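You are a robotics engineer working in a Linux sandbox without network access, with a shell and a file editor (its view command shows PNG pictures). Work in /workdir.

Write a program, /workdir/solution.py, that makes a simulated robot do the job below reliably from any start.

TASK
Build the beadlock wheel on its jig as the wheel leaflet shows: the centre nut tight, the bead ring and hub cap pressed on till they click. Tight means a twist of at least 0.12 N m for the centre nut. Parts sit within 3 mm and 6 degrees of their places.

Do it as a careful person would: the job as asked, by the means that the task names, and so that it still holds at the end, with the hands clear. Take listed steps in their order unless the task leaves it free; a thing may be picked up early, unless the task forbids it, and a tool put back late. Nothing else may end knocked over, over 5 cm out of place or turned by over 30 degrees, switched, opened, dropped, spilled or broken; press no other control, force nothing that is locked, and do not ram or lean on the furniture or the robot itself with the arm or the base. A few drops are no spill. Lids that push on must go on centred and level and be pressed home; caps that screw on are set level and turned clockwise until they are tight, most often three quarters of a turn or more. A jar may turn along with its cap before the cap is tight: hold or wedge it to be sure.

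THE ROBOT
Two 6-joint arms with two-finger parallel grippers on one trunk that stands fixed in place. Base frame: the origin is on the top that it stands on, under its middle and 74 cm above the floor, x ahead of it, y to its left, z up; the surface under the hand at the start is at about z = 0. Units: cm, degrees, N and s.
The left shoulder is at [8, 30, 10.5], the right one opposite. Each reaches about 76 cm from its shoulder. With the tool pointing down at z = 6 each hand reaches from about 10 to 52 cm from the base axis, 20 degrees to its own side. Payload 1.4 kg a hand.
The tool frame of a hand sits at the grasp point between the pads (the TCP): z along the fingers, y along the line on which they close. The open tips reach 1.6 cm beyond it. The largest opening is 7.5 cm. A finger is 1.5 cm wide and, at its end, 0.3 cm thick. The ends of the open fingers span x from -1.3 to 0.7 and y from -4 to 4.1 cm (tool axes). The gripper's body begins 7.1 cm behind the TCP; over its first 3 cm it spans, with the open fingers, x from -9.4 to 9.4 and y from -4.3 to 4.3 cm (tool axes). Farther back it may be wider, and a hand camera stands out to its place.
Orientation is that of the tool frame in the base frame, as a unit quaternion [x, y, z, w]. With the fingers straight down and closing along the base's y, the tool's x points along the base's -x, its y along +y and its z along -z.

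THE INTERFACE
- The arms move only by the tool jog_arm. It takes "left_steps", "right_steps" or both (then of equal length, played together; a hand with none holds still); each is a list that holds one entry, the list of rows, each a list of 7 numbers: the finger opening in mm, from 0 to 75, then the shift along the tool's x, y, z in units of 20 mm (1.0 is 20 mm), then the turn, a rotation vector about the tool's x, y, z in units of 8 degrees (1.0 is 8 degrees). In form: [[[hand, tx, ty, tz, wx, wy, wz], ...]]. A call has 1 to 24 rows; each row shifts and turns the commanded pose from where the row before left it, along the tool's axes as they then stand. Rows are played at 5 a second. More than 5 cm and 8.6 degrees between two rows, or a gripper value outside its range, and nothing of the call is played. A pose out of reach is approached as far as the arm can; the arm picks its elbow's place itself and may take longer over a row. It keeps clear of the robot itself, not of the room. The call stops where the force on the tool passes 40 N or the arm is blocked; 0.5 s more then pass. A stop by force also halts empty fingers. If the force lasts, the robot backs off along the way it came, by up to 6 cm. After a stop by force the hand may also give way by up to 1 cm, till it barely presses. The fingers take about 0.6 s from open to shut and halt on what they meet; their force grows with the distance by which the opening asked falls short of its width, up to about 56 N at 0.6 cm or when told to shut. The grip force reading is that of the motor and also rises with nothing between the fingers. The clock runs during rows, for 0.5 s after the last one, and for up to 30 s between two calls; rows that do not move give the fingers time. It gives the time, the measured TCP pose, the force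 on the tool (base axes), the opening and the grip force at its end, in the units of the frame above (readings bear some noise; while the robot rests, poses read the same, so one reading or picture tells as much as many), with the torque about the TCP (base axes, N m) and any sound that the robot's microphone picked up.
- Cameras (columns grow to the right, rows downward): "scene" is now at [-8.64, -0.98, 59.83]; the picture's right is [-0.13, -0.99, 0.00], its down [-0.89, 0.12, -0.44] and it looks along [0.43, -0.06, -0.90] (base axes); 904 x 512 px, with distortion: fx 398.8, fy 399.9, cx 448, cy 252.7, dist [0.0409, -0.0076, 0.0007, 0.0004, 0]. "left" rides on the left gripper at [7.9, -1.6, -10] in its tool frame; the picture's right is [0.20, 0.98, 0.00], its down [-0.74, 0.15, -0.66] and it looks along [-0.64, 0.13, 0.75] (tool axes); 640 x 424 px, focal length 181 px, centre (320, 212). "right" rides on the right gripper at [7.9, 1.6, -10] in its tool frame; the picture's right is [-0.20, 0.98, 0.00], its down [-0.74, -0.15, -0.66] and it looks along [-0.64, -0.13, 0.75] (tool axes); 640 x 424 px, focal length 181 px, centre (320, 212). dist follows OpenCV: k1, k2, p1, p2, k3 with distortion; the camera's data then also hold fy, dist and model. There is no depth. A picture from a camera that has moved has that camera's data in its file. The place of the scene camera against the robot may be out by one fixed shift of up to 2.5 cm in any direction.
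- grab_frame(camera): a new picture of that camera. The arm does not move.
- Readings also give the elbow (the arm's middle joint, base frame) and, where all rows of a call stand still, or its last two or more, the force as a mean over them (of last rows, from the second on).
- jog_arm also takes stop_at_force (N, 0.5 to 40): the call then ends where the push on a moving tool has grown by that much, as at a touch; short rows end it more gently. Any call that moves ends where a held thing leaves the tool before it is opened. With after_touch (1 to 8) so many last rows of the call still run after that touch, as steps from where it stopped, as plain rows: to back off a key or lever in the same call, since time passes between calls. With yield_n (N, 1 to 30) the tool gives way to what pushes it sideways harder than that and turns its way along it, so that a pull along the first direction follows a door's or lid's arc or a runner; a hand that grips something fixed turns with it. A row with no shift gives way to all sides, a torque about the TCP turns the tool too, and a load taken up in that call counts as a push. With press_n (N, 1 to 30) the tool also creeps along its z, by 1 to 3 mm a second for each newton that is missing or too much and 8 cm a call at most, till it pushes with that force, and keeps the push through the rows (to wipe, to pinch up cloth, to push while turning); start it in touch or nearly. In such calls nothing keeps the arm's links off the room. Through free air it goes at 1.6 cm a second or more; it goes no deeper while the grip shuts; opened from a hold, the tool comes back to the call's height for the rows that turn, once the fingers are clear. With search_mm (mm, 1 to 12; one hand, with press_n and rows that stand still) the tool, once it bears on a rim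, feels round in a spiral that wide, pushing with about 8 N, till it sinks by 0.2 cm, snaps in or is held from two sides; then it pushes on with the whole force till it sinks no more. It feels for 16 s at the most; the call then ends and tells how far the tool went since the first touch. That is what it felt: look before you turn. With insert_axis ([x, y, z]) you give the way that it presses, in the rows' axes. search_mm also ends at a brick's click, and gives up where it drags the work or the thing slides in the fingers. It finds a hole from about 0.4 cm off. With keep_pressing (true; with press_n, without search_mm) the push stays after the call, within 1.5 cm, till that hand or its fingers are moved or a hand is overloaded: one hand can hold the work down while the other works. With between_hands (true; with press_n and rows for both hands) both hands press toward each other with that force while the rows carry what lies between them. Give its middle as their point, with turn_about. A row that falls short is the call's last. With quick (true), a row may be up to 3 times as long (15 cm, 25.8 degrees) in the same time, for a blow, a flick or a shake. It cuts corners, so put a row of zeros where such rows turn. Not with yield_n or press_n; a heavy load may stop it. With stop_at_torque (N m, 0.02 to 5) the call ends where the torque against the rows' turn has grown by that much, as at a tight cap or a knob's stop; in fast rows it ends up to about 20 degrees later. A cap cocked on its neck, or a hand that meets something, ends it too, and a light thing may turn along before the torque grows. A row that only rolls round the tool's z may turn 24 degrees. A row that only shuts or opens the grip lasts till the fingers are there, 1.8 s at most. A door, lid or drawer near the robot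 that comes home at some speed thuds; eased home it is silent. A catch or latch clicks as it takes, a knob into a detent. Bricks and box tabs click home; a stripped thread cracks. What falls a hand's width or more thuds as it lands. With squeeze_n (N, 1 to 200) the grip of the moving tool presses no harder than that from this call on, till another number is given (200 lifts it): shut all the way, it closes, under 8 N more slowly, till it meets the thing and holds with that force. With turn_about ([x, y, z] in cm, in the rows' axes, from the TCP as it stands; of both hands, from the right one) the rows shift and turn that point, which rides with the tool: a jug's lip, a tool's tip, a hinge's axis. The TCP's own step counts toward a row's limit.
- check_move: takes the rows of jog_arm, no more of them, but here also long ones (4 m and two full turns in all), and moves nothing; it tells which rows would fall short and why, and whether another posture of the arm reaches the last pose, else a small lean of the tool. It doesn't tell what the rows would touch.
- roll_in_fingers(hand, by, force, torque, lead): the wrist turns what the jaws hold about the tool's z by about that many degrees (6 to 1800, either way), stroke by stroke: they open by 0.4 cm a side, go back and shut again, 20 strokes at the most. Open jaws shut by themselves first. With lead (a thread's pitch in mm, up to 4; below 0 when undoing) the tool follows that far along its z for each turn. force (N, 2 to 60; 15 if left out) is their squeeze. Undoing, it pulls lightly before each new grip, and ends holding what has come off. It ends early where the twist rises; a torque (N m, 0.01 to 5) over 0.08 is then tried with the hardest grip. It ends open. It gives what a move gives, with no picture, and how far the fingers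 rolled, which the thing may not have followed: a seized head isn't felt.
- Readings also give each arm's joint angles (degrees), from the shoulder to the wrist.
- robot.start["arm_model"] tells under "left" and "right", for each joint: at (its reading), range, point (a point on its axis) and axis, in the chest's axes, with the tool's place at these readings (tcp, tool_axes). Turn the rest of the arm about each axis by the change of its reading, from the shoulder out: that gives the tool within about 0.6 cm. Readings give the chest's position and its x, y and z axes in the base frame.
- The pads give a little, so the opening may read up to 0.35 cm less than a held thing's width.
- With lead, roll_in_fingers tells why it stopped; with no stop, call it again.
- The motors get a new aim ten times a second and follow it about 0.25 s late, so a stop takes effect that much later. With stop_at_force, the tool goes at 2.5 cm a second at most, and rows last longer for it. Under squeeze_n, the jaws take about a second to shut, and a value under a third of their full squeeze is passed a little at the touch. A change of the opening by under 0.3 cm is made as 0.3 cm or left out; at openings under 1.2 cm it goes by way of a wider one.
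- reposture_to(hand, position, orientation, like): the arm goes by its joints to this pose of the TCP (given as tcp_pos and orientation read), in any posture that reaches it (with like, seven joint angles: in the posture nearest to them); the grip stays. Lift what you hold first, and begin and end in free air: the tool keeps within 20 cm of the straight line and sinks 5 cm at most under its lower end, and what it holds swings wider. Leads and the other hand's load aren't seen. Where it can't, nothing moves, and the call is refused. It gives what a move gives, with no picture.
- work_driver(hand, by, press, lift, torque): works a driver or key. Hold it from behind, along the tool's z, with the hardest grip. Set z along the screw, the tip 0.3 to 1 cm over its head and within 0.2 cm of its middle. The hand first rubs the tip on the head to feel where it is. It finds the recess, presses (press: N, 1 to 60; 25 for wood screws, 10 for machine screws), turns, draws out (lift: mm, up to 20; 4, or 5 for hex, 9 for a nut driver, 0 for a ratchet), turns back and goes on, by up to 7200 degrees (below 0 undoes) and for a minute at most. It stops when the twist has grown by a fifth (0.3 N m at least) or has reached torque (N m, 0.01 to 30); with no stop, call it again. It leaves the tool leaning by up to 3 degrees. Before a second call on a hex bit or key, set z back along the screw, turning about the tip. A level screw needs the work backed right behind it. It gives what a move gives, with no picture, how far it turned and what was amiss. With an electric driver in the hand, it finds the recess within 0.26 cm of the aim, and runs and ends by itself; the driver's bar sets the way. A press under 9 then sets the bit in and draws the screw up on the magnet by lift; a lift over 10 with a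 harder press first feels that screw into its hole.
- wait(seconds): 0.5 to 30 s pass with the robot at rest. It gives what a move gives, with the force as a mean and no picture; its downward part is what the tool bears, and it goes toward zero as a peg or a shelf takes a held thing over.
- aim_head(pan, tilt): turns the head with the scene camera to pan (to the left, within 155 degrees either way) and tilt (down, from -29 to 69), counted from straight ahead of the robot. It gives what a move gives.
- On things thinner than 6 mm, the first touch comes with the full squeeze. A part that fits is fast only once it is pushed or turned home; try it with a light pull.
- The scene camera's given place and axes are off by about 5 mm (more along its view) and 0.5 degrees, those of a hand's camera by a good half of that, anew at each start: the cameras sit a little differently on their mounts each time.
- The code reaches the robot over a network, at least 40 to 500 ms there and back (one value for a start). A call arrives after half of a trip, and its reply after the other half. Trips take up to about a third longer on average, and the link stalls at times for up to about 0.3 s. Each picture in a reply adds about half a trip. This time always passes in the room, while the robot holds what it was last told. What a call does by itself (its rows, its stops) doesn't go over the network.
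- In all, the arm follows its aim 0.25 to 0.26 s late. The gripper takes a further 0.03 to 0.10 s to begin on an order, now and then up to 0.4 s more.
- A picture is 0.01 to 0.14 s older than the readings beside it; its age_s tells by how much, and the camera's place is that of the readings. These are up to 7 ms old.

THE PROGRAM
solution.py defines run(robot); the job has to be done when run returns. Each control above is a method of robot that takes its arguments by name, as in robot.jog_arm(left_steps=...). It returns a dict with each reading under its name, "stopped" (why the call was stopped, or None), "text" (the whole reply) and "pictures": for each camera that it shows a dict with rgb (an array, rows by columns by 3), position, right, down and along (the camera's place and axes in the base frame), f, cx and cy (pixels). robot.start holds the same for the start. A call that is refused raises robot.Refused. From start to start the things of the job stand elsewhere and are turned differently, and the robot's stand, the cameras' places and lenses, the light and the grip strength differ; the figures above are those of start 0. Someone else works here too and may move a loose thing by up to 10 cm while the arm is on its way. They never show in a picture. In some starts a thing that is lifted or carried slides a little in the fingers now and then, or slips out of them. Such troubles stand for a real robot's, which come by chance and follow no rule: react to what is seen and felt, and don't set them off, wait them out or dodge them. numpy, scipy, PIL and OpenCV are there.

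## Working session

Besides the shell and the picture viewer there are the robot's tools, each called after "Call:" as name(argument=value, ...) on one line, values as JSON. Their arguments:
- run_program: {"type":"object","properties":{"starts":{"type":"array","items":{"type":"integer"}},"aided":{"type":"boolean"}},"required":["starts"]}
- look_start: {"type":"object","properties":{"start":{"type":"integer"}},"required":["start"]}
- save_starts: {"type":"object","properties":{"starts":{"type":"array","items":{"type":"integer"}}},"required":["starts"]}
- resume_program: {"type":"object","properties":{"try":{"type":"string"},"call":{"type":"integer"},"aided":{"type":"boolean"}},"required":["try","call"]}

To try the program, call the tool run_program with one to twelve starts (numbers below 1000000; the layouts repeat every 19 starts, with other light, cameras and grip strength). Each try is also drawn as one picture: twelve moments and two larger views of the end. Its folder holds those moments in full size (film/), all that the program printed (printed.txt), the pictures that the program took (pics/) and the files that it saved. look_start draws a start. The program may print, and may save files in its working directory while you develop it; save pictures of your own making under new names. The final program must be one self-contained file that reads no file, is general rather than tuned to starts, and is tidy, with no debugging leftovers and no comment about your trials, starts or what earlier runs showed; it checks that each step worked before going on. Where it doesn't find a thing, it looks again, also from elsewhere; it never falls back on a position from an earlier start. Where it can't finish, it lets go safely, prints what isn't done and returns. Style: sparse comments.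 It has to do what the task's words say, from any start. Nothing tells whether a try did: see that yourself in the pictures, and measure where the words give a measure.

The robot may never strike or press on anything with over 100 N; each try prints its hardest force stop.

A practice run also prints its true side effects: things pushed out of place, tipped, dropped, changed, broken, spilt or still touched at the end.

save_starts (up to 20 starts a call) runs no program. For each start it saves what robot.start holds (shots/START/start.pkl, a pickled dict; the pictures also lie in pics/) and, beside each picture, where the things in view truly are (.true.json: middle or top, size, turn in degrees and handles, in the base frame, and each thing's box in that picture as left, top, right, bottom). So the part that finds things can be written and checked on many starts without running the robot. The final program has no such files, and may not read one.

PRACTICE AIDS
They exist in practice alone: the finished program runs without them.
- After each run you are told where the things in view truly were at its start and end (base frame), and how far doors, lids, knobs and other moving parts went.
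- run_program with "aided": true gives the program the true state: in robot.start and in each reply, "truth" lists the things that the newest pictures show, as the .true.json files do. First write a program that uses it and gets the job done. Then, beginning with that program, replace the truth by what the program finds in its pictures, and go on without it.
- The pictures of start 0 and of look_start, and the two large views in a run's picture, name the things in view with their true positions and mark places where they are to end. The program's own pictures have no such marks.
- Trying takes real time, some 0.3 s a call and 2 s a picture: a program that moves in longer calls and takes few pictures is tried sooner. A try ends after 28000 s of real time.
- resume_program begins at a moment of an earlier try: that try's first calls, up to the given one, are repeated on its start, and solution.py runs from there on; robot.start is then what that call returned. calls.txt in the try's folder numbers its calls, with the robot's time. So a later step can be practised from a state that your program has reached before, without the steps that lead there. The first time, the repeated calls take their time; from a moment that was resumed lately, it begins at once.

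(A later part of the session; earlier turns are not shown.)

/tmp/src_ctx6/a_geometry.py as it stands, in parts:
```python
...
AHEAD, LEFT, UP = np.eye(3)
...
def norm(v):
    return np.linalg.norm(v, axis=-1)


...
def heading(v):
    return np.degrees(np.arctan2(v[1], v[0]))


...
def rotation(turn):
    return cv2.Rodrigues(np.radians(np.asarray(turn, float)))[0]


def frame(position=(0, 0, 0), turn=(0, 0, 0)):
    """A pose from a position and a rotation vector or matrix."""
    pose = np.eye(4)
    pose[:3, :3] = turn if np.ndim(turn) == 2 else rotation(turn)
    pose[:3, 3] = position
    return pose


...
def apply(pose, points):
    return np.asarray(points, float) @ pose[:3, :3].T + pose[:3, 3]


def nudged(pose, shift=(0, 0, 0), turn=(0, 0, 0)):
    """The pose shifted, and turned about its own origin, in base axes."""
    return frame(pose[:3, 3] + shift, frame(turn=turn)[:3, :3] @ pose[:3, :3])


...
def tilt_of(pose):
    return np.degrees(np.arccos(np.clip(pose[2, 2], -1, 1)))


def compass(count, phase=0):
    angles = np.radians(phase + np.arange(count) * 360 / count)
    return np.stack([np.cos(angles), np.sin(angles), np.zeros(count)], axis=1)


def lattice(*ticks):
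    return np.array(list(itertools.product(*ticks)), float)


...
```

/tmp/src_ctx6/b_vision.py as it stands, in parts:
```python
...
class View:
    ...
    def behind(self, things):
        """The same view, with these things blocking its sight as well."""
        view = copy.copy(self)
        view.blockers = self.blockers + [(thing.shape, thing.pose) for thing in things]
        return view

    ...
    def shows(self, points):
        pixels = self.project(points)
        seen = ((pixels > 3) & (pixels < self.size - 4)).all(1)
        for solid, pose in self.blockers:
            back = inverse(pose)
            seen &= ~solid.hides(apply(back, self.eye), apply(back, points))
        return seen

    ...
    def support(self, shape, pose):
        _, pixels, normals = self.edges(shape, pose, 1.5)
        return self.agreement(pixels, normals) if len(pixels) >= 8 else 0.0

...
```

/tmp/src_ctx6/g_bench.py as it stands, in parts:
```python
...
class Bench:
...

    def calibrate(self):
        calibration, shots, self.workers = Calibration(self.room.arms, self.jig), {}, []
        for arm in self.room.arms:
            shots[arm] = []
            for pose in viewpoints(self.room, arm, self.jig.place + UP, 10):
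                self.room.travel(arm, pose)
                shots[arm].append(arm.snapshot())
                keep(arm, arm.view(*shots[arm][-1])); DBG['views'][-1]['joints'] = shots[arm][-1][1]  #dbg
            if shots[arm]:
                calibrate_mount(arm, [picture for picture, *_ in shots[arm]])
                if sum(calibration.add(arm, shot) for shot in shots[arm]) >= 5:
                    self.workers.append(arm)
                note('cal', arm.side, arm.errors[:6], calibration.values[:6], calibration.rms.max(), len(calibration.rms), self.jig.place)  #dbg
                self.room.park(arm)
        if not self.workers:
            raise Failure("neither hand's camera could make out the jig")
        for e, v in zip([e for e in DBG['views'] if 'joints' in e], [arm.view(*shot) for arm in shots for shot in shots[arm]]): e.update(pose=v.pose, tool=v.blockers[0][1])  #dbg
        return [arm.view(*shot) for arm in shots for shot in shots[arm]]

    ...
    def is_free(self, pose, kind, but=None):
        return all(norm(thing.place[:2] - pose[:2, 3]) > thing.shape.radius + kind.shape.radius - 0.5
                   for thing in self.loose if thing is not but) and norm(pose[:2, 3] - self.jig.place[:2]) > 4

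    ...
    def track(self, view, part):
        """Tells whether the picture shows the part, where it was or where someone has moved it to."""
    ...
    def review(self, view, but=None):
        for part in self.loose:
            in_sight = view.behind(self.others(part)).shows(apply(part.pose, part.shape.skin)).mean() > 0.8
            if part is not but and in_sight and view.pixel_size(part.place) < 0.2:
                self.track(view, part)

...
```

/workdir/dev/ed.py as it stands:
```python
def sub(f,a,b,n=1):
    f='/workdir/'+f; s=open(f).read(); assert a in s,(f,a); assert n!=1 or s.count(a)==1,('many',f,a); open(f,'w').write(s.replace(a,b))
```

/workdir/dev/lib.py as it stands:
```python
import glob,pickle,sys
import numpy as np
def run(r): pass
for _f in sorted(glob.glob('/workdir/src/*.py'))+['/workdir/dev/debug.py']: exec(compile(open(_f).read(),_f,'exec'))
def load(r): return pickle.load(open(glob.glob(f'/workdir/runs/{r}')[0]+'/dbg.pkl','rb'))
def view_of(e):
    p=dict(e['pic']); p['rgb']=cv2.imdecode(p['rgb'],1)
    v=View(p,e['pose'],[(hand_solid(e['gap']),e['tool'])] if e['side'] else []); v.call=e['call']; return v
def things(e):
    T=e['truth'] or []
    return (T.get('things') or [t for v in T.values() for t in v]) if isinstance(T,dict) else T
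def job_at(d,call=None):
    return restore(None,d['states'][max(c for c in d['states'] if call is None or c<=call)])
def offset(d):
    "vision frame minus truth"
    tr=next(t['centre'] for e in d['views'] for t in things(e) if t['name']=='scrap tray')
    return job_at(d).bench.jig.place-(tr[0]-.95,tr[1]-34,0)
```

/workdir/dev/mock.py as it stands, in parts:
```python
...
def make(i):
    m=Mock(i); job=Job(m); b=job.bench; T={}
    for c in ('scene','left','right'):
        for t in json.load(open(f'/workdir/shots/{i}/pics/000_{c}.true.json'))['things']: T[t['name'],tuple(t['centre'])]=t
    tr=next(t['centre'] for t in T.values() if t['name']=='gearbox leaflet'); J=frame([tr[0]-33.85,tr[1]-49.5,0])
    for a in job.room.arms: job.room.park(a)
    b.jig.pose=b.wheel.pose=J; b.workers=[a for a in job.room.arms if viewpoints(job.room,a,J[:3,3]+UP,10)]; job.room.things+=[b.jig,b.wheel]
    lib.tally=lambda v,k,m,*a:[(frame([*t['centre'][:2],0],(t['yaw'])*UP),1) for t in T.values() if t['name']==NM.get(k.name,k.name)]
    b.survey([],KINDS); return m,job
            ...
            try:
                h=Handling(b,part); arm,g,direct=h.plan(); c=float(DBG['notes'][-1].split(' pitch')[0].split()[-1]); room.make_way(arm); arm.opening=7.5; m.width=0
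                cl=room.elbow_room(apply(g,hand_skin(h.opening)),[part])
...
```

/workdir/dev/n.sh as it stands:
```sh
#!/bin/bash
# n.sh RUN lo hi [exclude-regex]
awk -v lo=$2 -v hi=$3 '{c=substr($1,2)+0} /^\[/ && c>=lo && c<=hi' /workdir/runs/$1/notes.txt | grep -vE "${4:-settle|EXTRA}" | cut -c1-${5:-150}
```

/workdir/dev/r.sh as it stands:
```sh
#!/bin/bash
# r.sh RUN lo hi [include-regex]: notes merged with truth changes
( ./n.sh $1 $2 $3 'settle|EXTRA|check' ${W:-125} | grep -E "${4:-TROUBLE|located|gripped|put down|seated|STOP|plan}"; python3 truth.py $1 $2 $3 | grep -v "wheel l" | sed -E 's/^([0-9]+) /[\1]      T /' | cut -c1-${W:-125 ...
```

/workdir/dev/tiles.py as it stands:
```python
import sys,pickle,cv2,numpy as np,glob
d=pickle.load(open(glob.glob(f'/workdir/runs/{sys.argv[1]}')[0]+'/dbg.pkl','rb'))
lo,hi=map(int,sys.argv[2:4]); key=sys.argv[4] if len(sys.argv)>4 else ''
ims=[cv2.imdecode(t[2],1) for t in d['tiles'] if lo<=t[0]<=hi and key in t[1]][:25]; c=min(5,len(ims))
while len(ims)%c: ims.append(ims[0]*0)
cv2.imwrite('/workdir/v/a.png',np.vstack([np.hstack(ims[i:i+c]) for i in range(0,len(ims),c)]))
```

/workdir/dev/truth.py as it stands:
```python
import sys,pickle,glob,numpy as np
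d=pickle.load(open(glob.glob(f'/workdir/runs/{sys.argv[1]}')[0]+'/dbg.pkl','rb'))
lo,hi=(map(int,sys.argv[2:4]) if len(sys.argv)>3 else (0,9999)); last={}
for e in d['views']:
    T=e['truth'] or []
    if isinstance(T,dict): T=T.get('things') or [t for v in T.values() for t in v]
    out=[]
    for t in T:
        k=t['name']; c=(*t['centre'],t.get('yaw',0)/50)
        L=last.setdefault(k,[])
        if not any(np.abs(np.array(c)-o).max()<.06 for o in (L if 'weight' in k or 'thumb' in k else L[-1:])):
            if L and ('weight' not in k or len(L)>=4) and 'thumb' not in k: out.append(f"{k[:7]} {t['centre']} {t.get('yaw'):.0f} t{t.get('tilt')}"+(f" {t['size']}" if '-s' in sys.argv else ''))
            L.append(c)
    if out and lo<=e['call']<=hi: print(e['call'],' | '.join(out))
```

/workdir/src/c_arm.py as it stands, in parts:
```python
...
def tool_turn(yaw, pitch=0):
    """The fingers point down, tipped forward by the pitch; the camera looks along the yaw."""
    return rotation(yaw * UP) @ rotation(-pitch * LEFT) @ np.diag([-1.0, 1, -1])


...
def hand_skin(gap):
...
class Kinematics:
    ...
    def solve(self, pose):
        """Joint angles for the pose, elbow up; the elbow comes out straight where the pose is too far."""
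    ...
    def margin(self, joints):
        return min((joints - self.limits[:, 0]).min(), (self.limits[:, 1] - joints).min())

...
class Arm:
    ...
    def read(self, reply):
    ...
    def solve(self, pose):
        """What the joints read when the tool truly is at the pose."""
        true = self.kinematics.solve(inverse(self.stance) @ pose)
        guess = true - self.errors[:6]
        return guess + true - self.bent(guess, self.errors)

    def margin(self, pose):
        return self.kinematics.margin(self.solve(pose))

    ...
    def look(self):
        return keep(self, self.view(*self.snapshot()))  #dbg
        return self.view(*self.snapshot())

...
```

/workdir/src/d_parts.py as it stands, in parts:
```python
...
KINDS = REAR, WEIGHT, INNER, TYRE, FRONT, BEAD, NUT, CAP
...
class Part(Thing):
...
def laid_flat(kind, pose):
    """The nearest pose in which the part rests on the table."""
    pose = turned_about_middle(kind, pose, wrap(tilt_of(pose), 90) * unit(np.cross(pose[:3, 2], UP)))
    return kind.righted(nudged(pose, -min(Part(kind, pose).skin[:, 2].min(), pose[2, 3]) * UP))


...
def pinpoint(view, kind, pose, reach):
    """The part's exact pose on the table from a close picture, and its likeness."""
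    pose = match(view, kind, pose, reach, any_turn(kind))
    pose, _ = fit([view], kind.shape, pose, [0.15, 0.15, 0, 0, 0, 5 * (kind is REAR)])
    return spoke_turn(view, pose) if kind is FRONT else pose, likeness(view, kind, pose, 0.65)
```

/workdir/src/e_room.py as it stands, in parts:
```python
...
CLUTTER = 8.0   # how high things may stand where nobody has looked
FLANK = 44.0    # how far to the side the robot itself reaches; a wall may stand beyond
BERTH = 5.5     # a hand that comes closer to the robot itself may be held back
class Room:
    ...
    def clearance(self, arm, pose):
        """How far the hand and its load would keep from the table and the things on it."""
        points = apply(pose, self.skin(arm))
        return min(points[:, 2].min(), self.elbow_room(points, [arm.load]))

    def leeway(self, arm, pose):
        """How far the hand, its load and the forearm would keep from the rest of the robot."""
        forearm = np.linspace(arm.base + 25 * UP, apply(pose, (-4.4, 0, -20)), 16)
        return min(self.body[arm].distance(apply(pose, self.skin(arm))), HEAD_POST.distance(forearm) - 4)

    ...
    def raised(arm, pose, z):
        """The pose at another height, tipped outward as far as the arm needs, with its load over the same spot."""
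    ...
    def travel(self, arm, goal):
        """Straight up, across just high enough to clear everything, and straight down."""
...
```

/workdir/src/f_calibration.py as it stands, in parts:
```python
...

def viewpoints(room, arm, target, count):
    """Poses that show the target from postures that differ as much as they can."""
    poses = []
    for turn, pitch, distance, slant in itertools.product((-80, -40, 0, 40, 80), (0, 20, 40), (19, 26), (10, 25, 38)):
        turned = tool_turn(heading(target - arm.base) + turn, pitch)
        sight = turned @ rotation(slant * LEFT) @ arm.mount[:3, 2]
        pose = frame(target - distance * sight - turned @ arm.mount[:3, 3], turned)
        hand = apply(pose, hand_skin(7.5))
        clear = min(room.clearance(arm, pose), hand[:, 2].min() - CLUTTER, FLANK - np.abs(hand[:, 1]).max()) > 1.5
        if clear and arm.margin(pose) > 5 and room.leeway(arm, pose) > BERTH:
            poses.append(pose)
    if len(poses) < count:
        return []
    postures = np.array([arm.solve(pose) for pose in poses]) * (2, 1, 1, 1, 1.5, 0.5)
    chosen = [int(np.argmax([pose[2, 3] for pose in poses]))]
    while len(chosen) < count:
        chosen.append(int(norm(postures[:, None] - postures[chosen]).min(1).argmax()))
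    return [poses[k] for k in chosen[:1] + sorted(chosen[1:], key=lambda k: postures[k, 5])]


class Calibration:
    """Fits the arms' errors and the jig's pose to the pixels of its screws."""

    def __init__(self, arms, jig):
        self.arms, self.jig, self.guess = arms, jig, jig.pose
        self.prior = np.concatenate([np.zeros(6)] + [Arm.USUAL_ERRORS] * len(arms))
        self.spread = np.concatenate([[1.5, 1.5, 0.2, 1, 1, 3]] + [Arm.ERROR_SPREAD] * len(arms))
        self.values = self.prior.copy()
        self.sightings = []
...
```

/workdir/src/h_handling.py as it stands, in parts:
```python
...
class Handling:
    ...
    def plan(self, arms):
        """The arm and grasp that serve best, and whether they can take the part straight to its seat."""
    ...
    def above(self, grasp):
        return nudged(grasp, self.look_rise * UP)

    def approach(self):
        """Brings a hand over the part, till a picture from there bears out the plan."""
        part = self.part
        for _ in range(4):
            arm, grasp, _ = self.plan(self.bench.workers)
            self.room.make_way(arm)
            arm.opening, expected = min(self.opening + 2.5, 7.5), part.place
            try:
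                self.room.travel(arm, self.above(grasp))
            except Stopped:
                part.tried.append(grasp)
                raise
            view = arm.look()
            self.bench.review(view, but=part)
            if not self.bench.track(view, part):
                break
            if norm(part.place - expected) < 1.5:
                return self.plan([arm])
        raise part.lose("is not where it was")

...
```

Call:
run_program(starts=[19,20,21,22,25,29], aided=true)

```text
start 19: the program ran to its end; ended at 972 s after 454 calls; force stops 0; side effects: none; picture: runs/035_start19/film.png
truly, at the start (base frame, cm): rear rim half middle [32.8, 15.9, 3.3], turned -74.0 degrees; brass weight middle [32.5, -8.9, 1.1], turned 11.0 degrees; brass weight middle [34.1, -4.5, 1.1], turned -111.0 degrees; brass weight middle [18.6, 0.1, 1.1], turned -89.0 degrees; brass weight middle [34.2, -25.6, 1.1], turned -179.0 degrees; inner ring middle [9.7, 6.4, 1.3], turned -72.0 degrees; crawler tyre middle [45.9, 16.9, 2.0], turned -179.0 degrees; front rim half middle [39.4, 2.5, 1.0], turned -169.0 degrees; bead ring middle [48.2, 4.0, 0.5], turned 155.0 degrees; centre nut middle [12.5, -11.5, 0.5], turned -163.0 degrees; hub cap middle [41.9, -5.8, 0.6], turned -73.0 degrees; thumb nut middle [42.2, 36.9, 0.6], turned -90.0 degrees; thumb nut middle [42.2, 41.9, 0.6], turned -90.0 degrees; scrap tray middle [30.2, 37.9, 1.1], turned -90.0 degrees; gearbox cover middle [41.7, 52.4, 1.7], turned -90.0 degrees; gearbox leaflet middle [63.1, 53.4, 13.3], turned -90.0 degrees
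truly, at the end (base frame, cm): rear rim half middle [29.2, 4.0, 5.5], turned -90.0 degrees; brass weight middle [28.1, 2.9, 4.0], turned 16.0 degrees; brass weight middle [30.3, 5.0, 4.0], turned 141.0 degrees; inner ring middle [29.2, 3.9, 3.8], turned -46.0 degrees; crawler tyre middle [29.3, 3.9, 4.5], turned 147.0 degrees; front rim half middle [29.2, 4.0, 6.1], turned -96.0 degrees; bead ring middle [29.2, 4.0, 7.0], turned 50.0 degrees; centre nut middle [29.2, 3.9, 7.6], turned -137.0 degrees; hub cap middle [29.2, 4.0, 8.8], turned -46.0 degrees; scrap tray middle [30.2, 37.9, 1.1], turned -90.0 degrees; thumb nut middle [42.2, 36.9, 0.6], turned -90.0 degrees; thumb nut middle [42.2, 41.9, 0.6], turned -90.0 degrees; gearbox cover middle [41.7, 52.4, 1.7], turned -90.0 degrees
The wheel is built.
calls 454 pics 74 cpu 42

start 20: the program ran to its end; ended at 15 s after 13 calls; force stops 0; side effects: none; picture: runs/035_start20/film.png
truly, at the start (base frame, cm): rear rim half middle [44.6, -46.6, 3.3], turned -96.0 degrees; brass weight middle [37.4, -42.9, 1.1], turned -75.0 degrees; brass weight middle [28.6, -27.7, 1.1], turned -169.0 degrees; brass weight middle [33.1, -45.4, 1.1], turned 6.0 degrees; brass weight middle [32.9, -24.8, 1.1], turned 17.0 degrees; inner ring middle [11.8, -10.4, 1.3], turned 78.0 degrees; crawler tyre middle [38.9, -15.1, 2.0], turned -93.0 degrees; front rim half middle [14.5, -53.4, 1.0], turned 60.0 degrees; bead ring middle [26.2, -48.7, 0.5], turned -144.0 degrees; centre nut middle [42.7, -36.6, 0.5], turned 167.0 degrees; hub cap middle [38.8, -39.4, 0.6], turned 13.0 degrees; output gear middle [37.2, 30.4, 0.9], turned -90.0 degrees; gearbox cover middle [41.7, 12.4, 1.7], turned -90.0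 degrees; gearbox leaflet middle [63.1, 13.4, 13.3], turned -90.0 degrees; thumb nut middle [42.2, 1.9, 0.6], turned -90.0 degrees; thumb nut middle [42.2, -3.1, 0.6], turned -90.0 degrees
truly, at the end (base frame, cm): rear rim half middle [44.6, -46.6, 3.3], turned -96.0 degrees; brass weight middle [37.4, -42.9, 1.1], turned -75.0 degrees; brass weight middle [28.6, -27.7, 1.1], turned -169.0 degrees; brass weight middle [33.1, -45.4, 1.1], turned 6.0 degrees; brass weight middle [32.9, -24.8, 1.1], turned 17.0 degrees; inner ring middle [11.8, -10.4, 1.3], turned 78.0 degrees; crawler tyre middle [38.9, -15.1, 2.0], turned -93.0 degrees; front rim half middle [14.5, -53.4, 1.0], turned 60.0 degrees; bead ring middle [26.2, -48.7, 0.5], turned -144.0 degrees; centre nut middle [42.7, -36.6, 0.5], turned 167.0 degrees; hub cap middle [38.8, -39.4, 0.6], turned 13.0 degrees; output gear middle [37.2, 30.4, 0.9], turned -90.0 degrees; gearbox cover middle [41.7, 12.4, 1.7], turned -90.0 degrees; scrap tray middle [30.2, -2.1, 1.1], turned -90.0 degrees; thumb nut middle [42.2, -3.1, 0.6], turned -90.0 degrees; thumb nut middle [42.2, 1.9, 0.6], turned -90.0 degrees
Trouble: neither hand's camera could make out the jig.
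Trouble: neither hand's camera could make out the jig.
Trouble: neither hand's camera could make out the jig.
Trouble: neither hand's camera could make out the jig.
Trouble: neither hand's camera could make out the jig.
Trouble: neither hand's camera could make out the jig.
Trouble: neither hand's camera could make out the jig.
Trouble: neither hand's camera could make out the jig.
Trouble: neither hand's camera could make out the jig.
Not done: find the jig, fit the rear rim half, fit the brass weight, fit the inner ring, fit the tyre, fit the front rim half, fit the bead ring, press the bead ring home, fit the centre nut, tighten the centre nut, fit the hub cap, press the hub cap home.
calls 13 pics 10 cpu 3

start 21: the program ran to its end; ended at 970 s after 467 calls; force stops 0; side effects: none; picture: runs/035_start21/film.png
truly, at the start (base frame, cm): rear rim half middle [24.3, -11.2, 3.3], turned 50.0 degrees; brass weight middle [22.3, -1.3, 1.1], turned 158.0 degrees; brass weight middle [32.3, -4.3, 1.1], turned 96.0 degrees; brass weight middle [35.6, 12.2, 1.1], turned 177.0 degrees; brass weight middle [41.1, 13.5, 1.1], turned 42.0 degrees; inner ring middle [23.9, 14.0, 1.3], turned -82.0 degrees; crawler tyre middle [35.9, 22.9, 2.0], turned 82.0 degrees; front rim half middle [41.6, 1.3, 1.0], turned -82.0 degrees; bead ring middle [16.7, 5.1, 0.5], turned 43.0 degrees; centre nut middle [40.3, 9.2, 0.5], turned -20.0 degrees; hub cap middle [25.9, -19.9, 0.6], turned -166.0 degrees; thumb nut middle [42.2, 36.9, 0.6], turned -90.0 degrees; thumb nut middle [42.2, 41.9, 0.6], turned -90.0 degrees; scrap tray middle [30.2, 37.9, 1.1], turned -90.0 degrees; gearbox cover middle [41.7, 52.4, 1.7], turned -90.0 degrees; gearbox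 leaflet middle [63.1, 53.4, 13.3], turned -90.0 degrees
truly, at the end (base frame, cm): rear rim half middle [29.2, 3.9, 5.5], turned 90.0 degrees; brass weight middle [28.1, 2.8, 4.0], turned 95.0 degrees; brass weight middle [30.2, 5.0, 4.0], turned -120.0 degrees; inner ring middle [29.2, 3.9, 3.8], turned -95.0 degrees; crawler tyre middle [29.1, 3.9, 4.5], turned 83.0 degrees; front rim half middle [29.1, 3.8, 6.1], turned -91.0 degrees; bead ring middle [29.1, 3.8, 7.0], turned 45.0 degrees; centre nut middle [29.2, 3.9, 7.6], turned -29.0 degrees; hub cap middle [29.2, 3.9, 8.8], turned -87.0 degrees; scrap tray middle [30.2, 37.9, 1.1], turned -90.0 degrees; thumb nut middle [42.2, 41.9, 0.6], turned -90.0 degrees; gearbox cover middle [41.7, 52.4, 1.7], turned -90.0 degrees
Trouble: the tyre slid in the fingers.
The wheel is built.
calls 467 pics 76 cpu 41

start 22: the program ran to its end; ended at 983 s after 435 calls; force stops 0; side effects: none; picture: runs/035_start22/film.png
truly, at the start (base frame, cm): rear rim half middle [39.7, -0.7, 3.3], turned -73.0 degrees; brass weight middle [15.9, 11.2, 1.1], turned -148.0 degrees; brass weight middle [34.7, -11.1, 1.1], turned 156.0 degrees; brass weight middle [31.6, -16.7, 1.1], turned 167.0 degrees; brass weight middle [47.2, 1.1, 1.1], turned 132.0 degrees; inner ring middle [26.2, 20.9, 1.3], turned -162.0 degrees; crawler tyre middle [43.7, 23.3, 2.0], turned -180.0 degrees; front rim half middle [11.4, -2.9, 1.0], turned -140.0 degrees; bead ring middle [38.3, 9.1, 0.5], turned 73.0 degrees; centre nut middle [46.1, 9.0, 0.5], turned -32.0 degrees; hub cap middle [31.0, -13.4, 0.6], turned 68.0 degrees; thumb nut middle [42.2, 36.9, 0.6], turned -90.0 degrees; thumb nut middle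 [42.2, 41.9, 0.6], turned -90.0 degrees; scrap tray middle [30.2, 37.9, 1.1], turned -90.0 degrees; gearbox cover middle [41.7, 52.4, 1.7], turned -90.0 degrees; gearbox leaflet middle [63.1, 53.4, 13.3], turned -90.0 degrees
truly, at the end (base frame, cm): rear rim half middle [29.2, 3.9, 5.5], turned -90.0 degrees; brass weight middle [30.2, 4.9, 4.0], turned 108.0 degrees; inner ring middle [29.1, 3.8, 3.8], turned 140.0 degrees; crawler tyre middle [29.1, 3.8, 4.5], turned -179.0 degrees; front rim half middle [29.1, 3.8, 6.1], turned -88.0 degrees; bead ring middle [29.1, 3.8, 7.0], turned 74.0 degrees; centre nut middle [29.2, 3.9, 7.6], turned -96.0 degrees; hub cap middle [29.2, 3.9, 8.8], turned 85.0 degrees; scrap tray middle [30.2, 37.9, 1.1], turned -90.0 degrees; thumb nut middle [42.2, 41.9, 0.6], turned -90.0 degrees; gearbox cover middle [41.7, 52.4, 1.7], turned -90.0 degrees
The wheel is built.
calls 435 pics 73 cpu 41

start 25: the program ran to its end; ended at 665 s after 271 calls; force stops 0; side effects: none; picture: runs/035_start25/film.png
truly, at the start (base frame, cm): rear rim half middle [18.5, 16.5, 3.3], turned 40.0 degrees; brass weight middle [31.4, -1.3, 1.1], turned -33.0 degrees; brass weight middle [19.6, -8.9, 1.1], turned 163.0 degrees; brass weight middle [13.5, -13.0, 1.1], turned -103.0 degrees; brass weight middle [6.1, -15.3, 1.1], turned -5.0 degrees; inner ring middle [37.9, 24.4, 1.3], turned -14.0 degrees; crawler tyre middle [35.9, 12.6, 2.0], turned 91.0 degrees; front rim half middle [41.4, -1.5, 1.0], turned 3.0 degrees; bead ring middle [33.9, -16.1, 0.5], turned -107.0 degrees; centre nut middle [19.5, 8.7, 0.5], turned 55.0 degrees; hub cap middle [14.3, -1.0, 0.6], turned -112.0 degrees; thumb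 nut middle [37.2, 31.9, 0.6], turned -90.0 degrees; thumb nut middle [37.2, 36.9, 0.6], turned -90.0 degrees; scrap tray middle [25.2, 32.9, 1.1], turned -90.0 degrees; gearbox cover middle [36.7, 47.4, 1.7], turned -90.0 degrees; gearbox leaflet middle [58.1, 48.4, 13.3], turned -90.0 degrees
truly, at the end (base frame, cm): rear rim half middle [24.2, -1.1, 5.5], turned 1.0 degrees; brass weight middle [31.4, -1.3, 1.1], turned -33.0 degrees; brass weight middle [19.6, -8.9, 1.1], turned 163.0 degrees; brass weight middle [25.2, -0.1, 4.0], turned -62.0 degrees; brass weight middle [6.1, -15.3, 1.1], turned -5.0 degrees; inner ring middle [37.9, 24.4, 1.3], turned -14.0 degrees; crawler tyre middle [35.9, 12.6, 2.0], turned 91.0 degrees; front rim half middle [41.4, -1.5, 1.0], turned 3.0 degrees; bead ring middle [33.9, -16.1, 0.5], turned -107.0 degrees; centre nut middle [19.5, 8.7, 0.5], turned 55.0 degrees; hub cap middle [14.3, -1.0, 0.6], turned -112.0 degrees; scrap tray middle [25.2, 32.9, 1.1], turned -90.0 degrees; thumb nut middle [37.2, 31.9, 0.6], turned -90.0 degrees; thumb nut middle [37.2, 36.9, 0.6], turned -90.0 degrees; gearbox cover middle [36.7, 47.4, 1.7], turned -90.0 degrees; gearbox leaflet middle [58.1, 48.4, 13.3], turned -90.0 degrees
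Trouble: the brass weight is not where it was.
Trouble: the brass weight is not where it was.
Trouble: the brass weight is not where it was.
Trouble: the brass weight is not where it was.
Trouble: the brass weight is not where it was.
Trouble: the brass weight is not where it was.
Trouble: the brass weight is not where it was.
Trouble: the brass weight is not where it was.
Trouble: the brass weight is not where it was.
Not done: fit the brass weight, fit the inner ring, fit the tyre, fit the front rim half, fit the bead ring, press the bead ring home, fit the centre nut, tighten the centre nut, fit the hub cap, press the hub cap home.
calls 271 pics 72 cpu 82

start 29: the program ran to its end; ended at 1072 s after 498 calls; force stops 0; side effects: none; picture: runs/035_start29/film.png
truly, at the start (base frame, cm): rear rim half middle [17.2, 0.9, 3.3], turned -71.0 degrees; brass weight middle [14.3, -25.6, 1.1], turned -47.0 degrees; brass weight middle [46.6, -3.8, 1.1], turned -40.0 degrees; brass weight middle [24.2, -8.9, 1.1], turned 65.0 degrees; brass weight middle [33.1, -30.6, 1.1], turned -144.0 degrees; inner ring middle [27.5, 13.1, 1.3], turned 59.0 degrees; crawler tyre middle [41.8, 16.7, 2.0], turned 134.0 degrees; front rim half middle [16.8, 14.5, 1.0], turned 151.0 degrees; bead ring middle [32.1, -13.8, 0.5], turned -132.0 degrees; centre nut middle [37.8, 0.5, 0.5], turned 42.0 degrees; hub cap middle [41.5, -14.5, 0.6], turned -2.0 degrees; thumb nut middle [42.2, 31.9, 0.6], turned -90.0 degrees; thumb nut middle [42.2, 36.9, 0.6], turned -90.0 degrees; scrap tray middle [30.2, 32.9, 1.1], turned -90.0 degrees; gearbox cover middle [41.7, 47.4, 1.7], turned -90.0 degrees; gearbox leaflet middle [63.1, 48.4, 13.3], turned -90.0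 degrees
truly, at the end (base frame, cm): rear rim half middle [29.2, -1.2, 5.5], turned -90.0 degrees; brass weight middle [30.2, -2.2, 4.0], turned -117.0 degrees; brass weight middle [28.1, -2.2, 4.0], turned 91.0 degrees; brass weight middle [28.1, -0.1, 4.0], turned -53.0 degrees; inner ring middle [29.2, -1.2, 3.8], turned 46.0 degrees; crawler tyre middle [29.2, -1.2, 4.5], turned 108.0 degrees; front rim half middle [29.2, -1.2, 6.1], turned -157.0 degrees; bead ring middle [29.2, -1.2, 7.0], turned -131.0 degrees; centre nut middle [29.2, -1.2, 7.6], turned 54.0 degrees; hub cap middle [29.2, -1.2, 8.8], turned 29.0 degrees; scrap tray middle [30.2, 32.9, 1.1], turned -90.0 degrees; thumb nut middle [42.2, 31.9, 0.6], turned -90.0 degrees; thumb nut middle [42.2, 36.9, 0.6], turned -90.0 degrees; gearbox cover middle [41.7, 47.4, 1.7], turned -90.0 degrees; output gear middle [37.2, 65.4, 0.9], turned -90.0 degrees; gearbox leaflet middle [63.1, 48.4, 13.3], turned -90.0 degrees
Trouble: stopped in row 11 (left hand): the held thing left the tool; the commanded pose is now the measured one.
Trouble: stopped in row 5 (left hand): the held thing left the tool; the commanded pose is now the measured one.
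The wheel is built.
calls 498 pics 85 cpu 77
```

```bash
cd /workdir/dev && cat > t.py <<'E'
import json
for i in range(19):
    T=[t for c in ('scene','left','right') for t in json.load(open(f'/workdir/shots/{i}/pics/000_{c}.true.json'))['things']]
    tr=next(t['centre'] for t in T if t['name']=='gearbox leaflet'); print(i,round(tr[0]-33.85),round(tr[1]-49.5),end=' | ')
E
python3 t.py; echo; W=130 ./r.sh 035_start25 85 135 "TROUBLE|located|plan|track|=====" | head -30; python3 tiles.py 035_start25 95 125
```

```text
0 29 4 | 1 29 -36 | 2 29 4 | 3 29 4 | 4 24 -1 | 5 24 4 | 6 24 -1 | 7 29 4 | 8 29 4 | 9 29 4 | 10 29 -1 | 11 24 -11 | 12 29 -6 | 13 24 -1 | 14 29 4 | 15 29 4 | 16 24 4 | 17 29 4 | 18 29 4 | 
[89] ===== fit the brass weight
[89] T brass w [25.2, -0.1, 4.0] -62 t0
[92] plan brass weight right True 1.31 pitch 0.00 [ 61. 8. 119. 56. 91. -37.]
[95] track brass weight [-0.07 0.05 0. ] [0. 0. 0.] 0.63 0.63 21
[95] track brass weight [0.03 0.07 0. ] [0. 0. 0.] 0.09 0.09 18
[95] TROUBLE the brass weight is not where it was
[100] ===== again
[109] located brass weight [20.12 -8.45 1.07] 0.00 0.51 False True
[113] plan brass weight right True 1.31 pitch 0.00 [ 61. 8. 119. 56. 91. -37.]
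[116] track brass weight [0.16 0.13 0. ] [0. 0. 0.] 0.62 0.62 21
[116] track brass weight [0.07 0.14 0. ] [0. 0. 0.] 0.11 0.11 18
[116] TROUBLE the brass weight is not where it was
[121] ===== again
[130] located brass weight [20.13 -8.45 1.07] 0.00 0.47 False True
[134] plan brass weight right True 1.31 pitch 0.00 [ 61. 8. 119. 56. 91. -37.]
```

View /workdir/v/a.png

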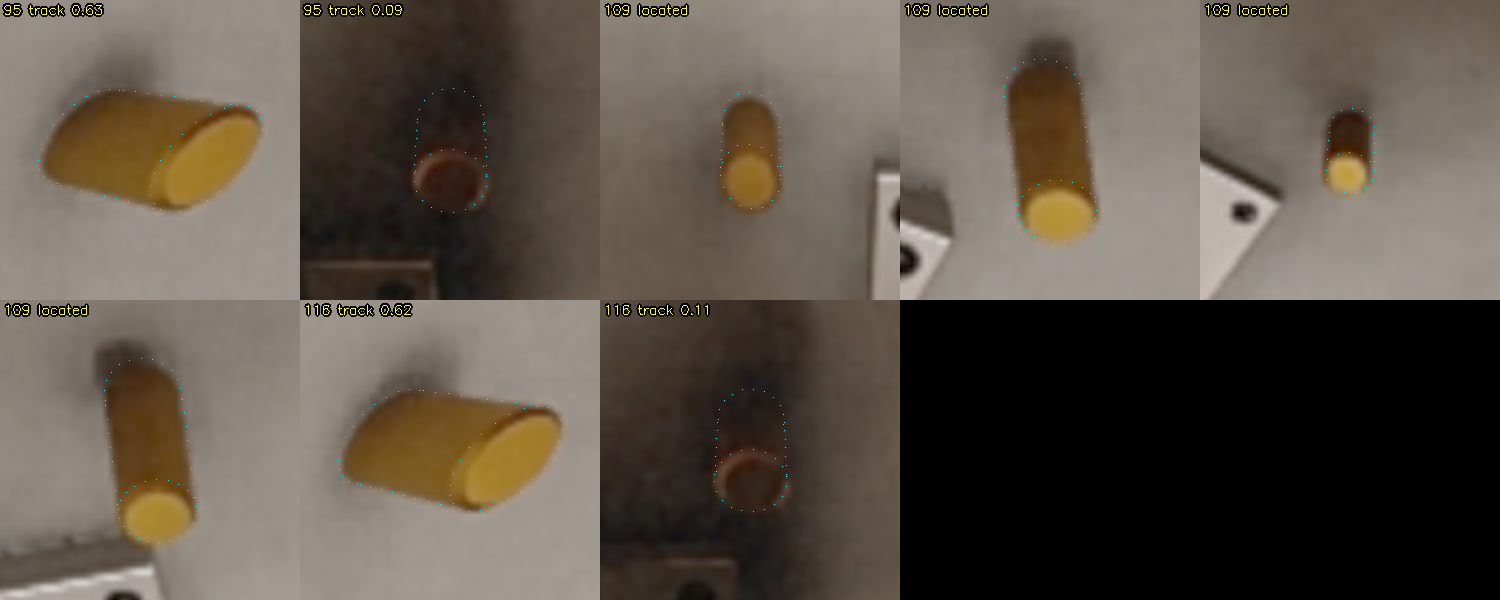

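```bash
cd /workdir/dev && cat > t.py <<'E'
from lib import *
NM={'tyre':'crawler tyre'}; R={}; F={}; rng=np.random.default_rng(0)
for r in sorted(glob.glob('/workdir/runs/035_*/dbg.pkl')+glob.glob('/workdir/runs/029_*/dbg.pkl')+glob.glob('/workdir/runs/034_*/dbg.pkl')):
    r=r.split('/')[-2]; d=load(r)
    try: off=offset(d)
    except Exception: continue
    V=d['views']
    for a,e in zip(V,V[1:]):
        if e.get('lifted',1) or not a['side']: continue
        k=KINDS[e['held']]; p=e['tool']@e['grip']
        if tilt_of(p)>4 or p[2,3]>.3: continue
        b=job_at(d,a['call']).bench; v=view_of(a).behind([b.wheel]); p=laid_flat(k,p)
        q,s=pinpoint(v,k,p,.8); R.setdefault(k.name[:6],[]).append((v.support(k.shape,q),s))
        for w in compass(8)*(2*k.shape.radius+1.5):
            x=nudged(p,w)
            if b.is_free(x,k) and norm(x[:3,3]-b.jig.place)>6+k.shape.radius and v.shows(Part(k,x).skin).mean()>.7:
                q,s=pinpoint(v,k,x,.8); F.setdefault(k.name[:6],[]).append((v.support(k.shape,q),s,norm(q[:3,3]-x[:3,3])))
for k in R:
    a,f=np.array(R[k]),np.array(F[k]); n=f[f[:,2]<.3]
    print(k,len(a),'sup',np.sort(a[:,0])[:3],'lik',np.sort(a[:,1])[:3],'| empty',len(f),np.percentile(f[:,0],[50,95,100]),np.percentile(f[:,1],[95,100]),len(n),np.sort(n[:,0])[-3:])
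E
python3 t.py
```

```text
rear r 22 sup [0.35 0.36 0.36] lik [0.23 0.26 0.28] | empty 104 [0.01 0.06 0.08] [0.05 0.07] 36 [0.04 0.05 0.07]
brass  75 sup [0.24 0.25 0.27] lik [0.15 0.16 0.17] | empty 583 [0.08 0.17 0.28] [0.06 0.21] 99 [0.19 0.2  0.21]
inner  17 sup [0.37 0.47 0.49] lik [0.25 0.31 0.33] | empty 93 [0.04 0.1  0.15] [0.04 0.05] 25 [0.07 0.07 0.13]
tyre 18 sup [0.29 0.3  0.3 ] lik [0.29 0.29 0.3 ] | empty 25 [0.04 0.07 0.14] [0.03 0.05] 8 [0.05 0.07 0.07]
front  16 sup [0.14 0.17 0.19] lik [0.14 0.17 0.19] | empty 80 [0.02 0.09 0.15] [0.08 0.13] 27 [0.07 0.08 0.09]
bead r 16 sup [0.41 0.43 0.48] lik [0.34 0.36 0.38] | empty 76 [0.02 0.13 0.18] [0.04 0.06] 18 [0.05 0.09 0.12]
centre 13 sup [0.38 0.45 0.47] lik [0.3  0.36 0.39] | empty 95 [0.06 0.15 0.2 ] [0.05 0.07] 17 [0.08 0.09 0.1 ]
hub ca 9 sup [0.46 0.49 0.5 ] lik [0.41 0.42 0.45] | empty 70 [0.07 0.17 0.27] [0.06 0.09] 8 [0.11 0.17 0.18]
```

```bash
cd /workdir/dev && cat > t.py <<'E'
from ed import sub
H='src/h_handling.py'
sub(H,'''    def approach(self):''','''    def sight(self, arm, pose):
        """Tells whether the part shows from this pose, or else from higher up, out of the hand's shadow."""
        for rise in (0, 6):
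            self.room.travel(arm, self.room.raised(arm, pose, pose[2, 3] + rise))
            view = arm.look()
            self.bench.review(view, but=self.part)
            if self.bench.track(view, self.part):
                return True
        return False

    def approach(self):''')
sub(H,'''            try:
                self.room.travel(arm, self.above(grasp))
            except Stopped:
                part.tried.append(grasp)
                raise
            view = arm.look()
            self.bench.review(view, but=part)
            if not self.bench.track(view, part):
                break
''','''            part.tried.append(grasp)
            if not self.sight(arm, self.above(grasp)):
                break
            part.tried.pop()
''')
s=open('/workdir/src/f_calibration.py').read(); a=s.index('def viewpoints'); b=s.index('class Calibration')
open('/workdir/src/f_calibration.py','w').write(s[:a]+s[b:])
G='src/g_bench.py'
sub(G,'''    def calibrate(self):''','''    def viewpoints(self, arm, target, count):
        """Poses that show the target from postures that differ as much as they can."""
        poses = []
        for turn, pitch, distance, slant in lattice((-80, -40, 0, 40, 80), (0, 20, 40), (19, 26), (10, 25, 38)):
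            turned = tool_turn(heading(target - arm.base) + turn, pitch)
            sight = turned @ rotation(slant * LEFT) @ arm.mount[:3, 2]
            pose = frame(target - distance * sight - turned @ arm.mount[:3, 3], turned)
            hand = apply(pose, hand_skin(7.5)) - self.jig.place
            gap = min(self.room.clearance(arm, pose), hand[:, 2].min() - CLUTTER, FLANK - np.abs(hand[:, 1]).max())
            if gap > 1.5 and arm.margin(pose) > 5 and self.room.leeway(arm, pose) > BERTH:
                poses.append(pose)
        if len(poses) < count:
            return []
        postures = np.array([arm.solve(pose) for pose in poses]) * (2, 1, 1, 1, 1.5, 0.5)
        chosen = [int(np.argmax([pose[2, 3] for pose in poses]))]
        while len(chosen) < count:
            chosen.append(int(norm(postures[:, None] - postures[chosen]).min(1).argmax()))
        return [poses[k] for k in chosen[:1] + sorted(chosen[1:], key=lambda k: postures[k, 5])]

    def calibrate(self):''')
sub(G,"viewpoints(self.room, arm,","self.viewpoints(arm,",0)
sub('src/e_room.py',"how far to the side the robot itself reaches; a wall may stand beyond","how far beside the jig a hand may go to look; a wall may stand beyond")
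sub('dev/mock.py',"viewpoints(job.room,a,","b.viewpoints(a,"); sub('dev/mock.py',"h.plan()","h.plan(b.workers)")
E
python3 t.py && (python3 mock.py 0 1 2 3 4 5 6 7 8 > /tmp/m1 2>&1 & python3 mock.py 9 10 11 12 13 14 15 16 17 18 > /tmp/m2 2>&1; wait; cat /tmp/m1 /tmp/m2 | cut -c1-230)
```

```text
0 lr re:l-0 br:r-0 br:r8 br:l-0 br:r-0 in:l-8L2.0 ty:l-0 fr:l-0 be:l16 ce:r8 hu:r8 907 5 6
1 r re:r-0 br:r-0 br:r-0 br:r-0 br:r-0 in:r-0 ty:r-0 fr:r-0 be:r-0 ce:r-0 hu:r-0 741 0 3
2 lr re:r-0 br:l-0 br:r-0 br:l-0 br:l-0 in:l-0 ty:l-0 fr:l8 be:l8 ce:l8 hu:r8 848 2 6
3 lr re:l8 br:l-0 br:r-0 br:r8 br:l16 in:l-0 ty:l-0 fr:l-8L3.2 be:l-8 ce:l8 hu:r8 856 5 6
4 lr re:r-0L4.3 br:r-0 br:r-0 br:l-0 br:l-0 in:l-8L2.2 ty:l-0 fr:r-0 be:l-0 ce:r-0 hu:r-0 838 6 6
5 lr re:l-8L2.1 br:r-0 br:r-0 br:l-0 br:r-0 in:l-8L0.8 ty:l-0 fr:l-0 be:r-0 ce:r-0 hu:l-0 945 14 7
6 lr re:l-0 br:r-0 br:r-0 br:r-0 br:r-8 in:l-0 ty:l-0 fr:r8 be:r-0 ce:l8 hu:r-16L3.9 1044 20 8
7 lr re:l-0 br:l-0 br:r-0 br:r8 br:l-0 in:l-0 ty:l-0 fr:l16 be:r8 ce:r8 hu:r8 840 1 6
8 lr re:l-0 br:l16 br:l-8L3.7 br:r-0 br:r8 in:l-0 ty:l-0 fr:l-16 be:r8 ce:l-0 hu:l-0 886 4 7
9 lr re:r-0 br:r-0 br:r8 br:l8 br:r-0 in:l-0 ty:l-0 fr:r8 be:l-0 ce:r8 hu:r8 956 0 6
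10 lr re:r-0 br:r-32c9L1.7 br:r-0 br:r-0 br:r-0 in:l-0 ty:l-0 fr:l8 be:r-0 ce:l-8 hu:r8 943 6 7
11 r re:r-16c5L3.3 br:r-0 br:r-0 br:r-0 br:r-0 in:r-0 ty:r-0 fr:r-8 be:r-0 ce:r-0 hu:r-0 775 8 5
12 lr re:r-0 br:r-8L3.5 br:r-0 br:r-0 br:r-0 in:l8 ty:l8 fr:r-0 be:r-0 ce:r-0 hu:r-0 857 8 7
13 lr re:l-0 br:l-0 br:l-0 br:r-0L2.5 br:r-0 in:l-0 ty:l-0 fr:r8L4.2 be:r8 ce:r-0 hu:r-0L4.3 826 14 6
14 lr re:l-8L2.8 br:r-0 br:r8 br:r8 br:r-0 in:r-0 ty:l-0 fr:l-8 be:r8 ce:l-0 hu:r8 954 4 7
15 lr re:l-0 br:l-0 br:r-0 br:l-0 br:r8 in:r-0 ty:l-0 fr:l-0 be:r8 ce:l-0 hu:l8 906 0 7
16 lr re:l-0 br:r-0 br:r-0 br:r8 br:l-0 in:l-16c7L0.3 ty:l-0 fr:l-8c5L1.9 be:l-0 ce:r8 hu:l-0 937 13 7
17 lr re:r16 br:r-0 br:r8 br:l-0 br:l-0 in:l-0 ty:l-0 fr:r8 be:l-0L4.0 ce:l-0 hu:l-0 830 2 6
18 lr re:r8 br:r8 br:r-0 br:r-0 br:r-0 in:l-0 ty:l-0 fr:l-0L4.5 be:r8 ce:r32c8L2.9 hu:r8 905 12 7
```

```bash
cd /workdir/dev && (timeout 500 python3 ident.py '033_*' 'tyre|front|bead|inner|rear' 3 > /tmp/m1 2>&1 & timeout 500 python3 ident.py '034_*' 'tyre|front|bead|inner|rear' 3 > /tmp/m2 2>&1; wait; cat /tmp/m1 /tmp/m2 | sed -E 's/ +/ /g' | cut -c1-150); W=130 ./r.sh 035_start29 0 500 "TROUBLE|located|put down" | grep -v " T " | cut -c1-110
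```

```text
start12 77 truth [ 22.1 -14.6 3.3] 0 OK rear rim half [ 22.25 -14.56 3.3 ] 0.00 0.34 False True 26
start14 79 truth [15.9 3.3 3.3] 0 OK rear rim half [15.96 3.04 3.3 ] 0.00 0.40 False True 28
start14 93 truth [15.9 3.3 3.3] 0 no rear rim half [46.44 21.45 6.61] 21.24 0.12 False False 37
start14 103 truth [15.9 3.3 3.3] 0 no rear rim half [49.19 18.78 3.3 ] 0.00 0.05 False True 31
start15 77 truth [23.3 -0.4 3.8] 10 OK rear rim half [23.45 -0.38 3.72] 8.53 0.32 False True 27
start15 87 truth [23.3 -0.4 3.8] 10 OK rear rim half [23.45 -0.2 3.61] 8.41 0.34 False True 28
start15 99 truth [23.3 -0.4 3.8] 10 no rear rim half [45.75 -5.14 5.18] 13.41 0.15 False True 30
start16 74 truth [26.7 11.8 3.3] 0 OK rear rim half [26.87 11.97 3.3 ] 0.00 0.28 False True 27
start16 86 truth [26.7 11.8 3.3] 0 OK rear rim half [26.88 11.88 3.3 ] 0.00 0.27 False True 51
start16 98 truth [26.7 11.8 3.3] 0 OK rear rim half [26.8 11.8 3.3] 0.00 0.38 False True 32
_start4 282 truth [34.1 2.2 2. ] 0 OK tyre [34.24 2.36 2. ] 0.00 0.39 False True 21
_start4 321 truth [ 12.1 -15.2 2. ] 0 OK tyre [ 12.36 -15.27 2. ] 0.00 0.38 False True 16
_start4 412 truth [23.6 -0.5 7.2] 9 OK bead ring [23.65 -0.5 7.51] 15.08 0.37 False True 14
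start12 80 truth [ 22.5 -14.8 3.3] 0 OK rear rim half [ 22.65 -14.84 3.3 ] 0.00 0.30 False True 25
start12 250 truth [32.8 -1.3 5.6] 46 no tyre [32.84 -1.15 5.76] 22.05 0.08 False True 17
start12 260 truth [32.8 -1.3 5.6] 46 no tyre [32.49 -1.74 4.88] 22.03 0.09 False True 17
start14 63 truth [19.6 0.7 3.3] 0 OK rear rim half [19.56 0.5 3.3 ] 0.00 0.33 False True 28
start14 92 truth [21.9 1.6 3.7] 8 OK rear rim half [22.33 1.38 3.3 ] 0.00 0.27 False True 29
start14 112 truth [22. 1.4 3.3] 0 OK rear rim half [22.05 1.2 3.3 ] 0.00 0.28 False True 30
start15 75 truth [24.6 -0.6 4. ] 15 OK rear rim half [24.74 -0.7 3.78] 9.19 0.22 False True 29
start15 100 truth [24.5 -0.4 3.9] 14 OK rear rim half [24.48 -0.27 3.91] 13.97 0.31 False True 26
start15 126 truth [24.6 -0.5 3.9] 14 OK rear rim half [24.53 -0.37 3.94] 14.60 0.31 False True 28
start16 74 truth [27.2 12.4 3.3] 0 OK rear rim half [27.29 12.35 3.3 ] 0.00 0.35 False True 28
start16 295 truth [24.4 3.5 3.8] 0 OK inner ring [24.49 3.5 3.82] 1.85 0.25 False True 12
start16 322 truth [24.3 3.5 4.5] 0 OK tyre [24.36 3.54 4.49] 1.58 0.25 False True 17
start17 77 truth [35.1 2.1 3.3] 0 OK rear rim half [35.16 2.12 3.3 ] 0.00 0.29 False True 35
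start17 235 truth [33. 7.8 4.8] 35 OK tyre [33. 7.57 4.66] 33.21 0.23 False True 20
start17 258 truth [33.1 7.8 4.8] 35 OK tyre [33.01 7.83 4.77] 35.14 0.25 False True 18
_start6 454 truth [35. 4.7 1.3] 180 OK inner ring [34.95 5.2 1.3 ] 0.00 0.49 False True 10
_start6 540 truth [24.5 -0.5 6.1] 0 OK front rim half [24.52 -0.41 6.41] 2.56 0.29 False True 15
_start6 568 truth [31.4 -8.9 0.5] 0 OK bead ring [31.73 -8.68 0.4 ] 0.00 0.51 False True 12
[207] TROUBLE stopped in row 11 (left hand): the held thing left the tool; the commanded pose is now the measu
[222] located tyre [37.21 8.79 2. ] 0.00 0.35 False True
[253] TROUBLE stopped in row 5 (left hand): the held thing left the tool; the commanded pose is now the measur
[270] located front rim half [16.79 13.67 1. ] 0.00 0.26 False True
```

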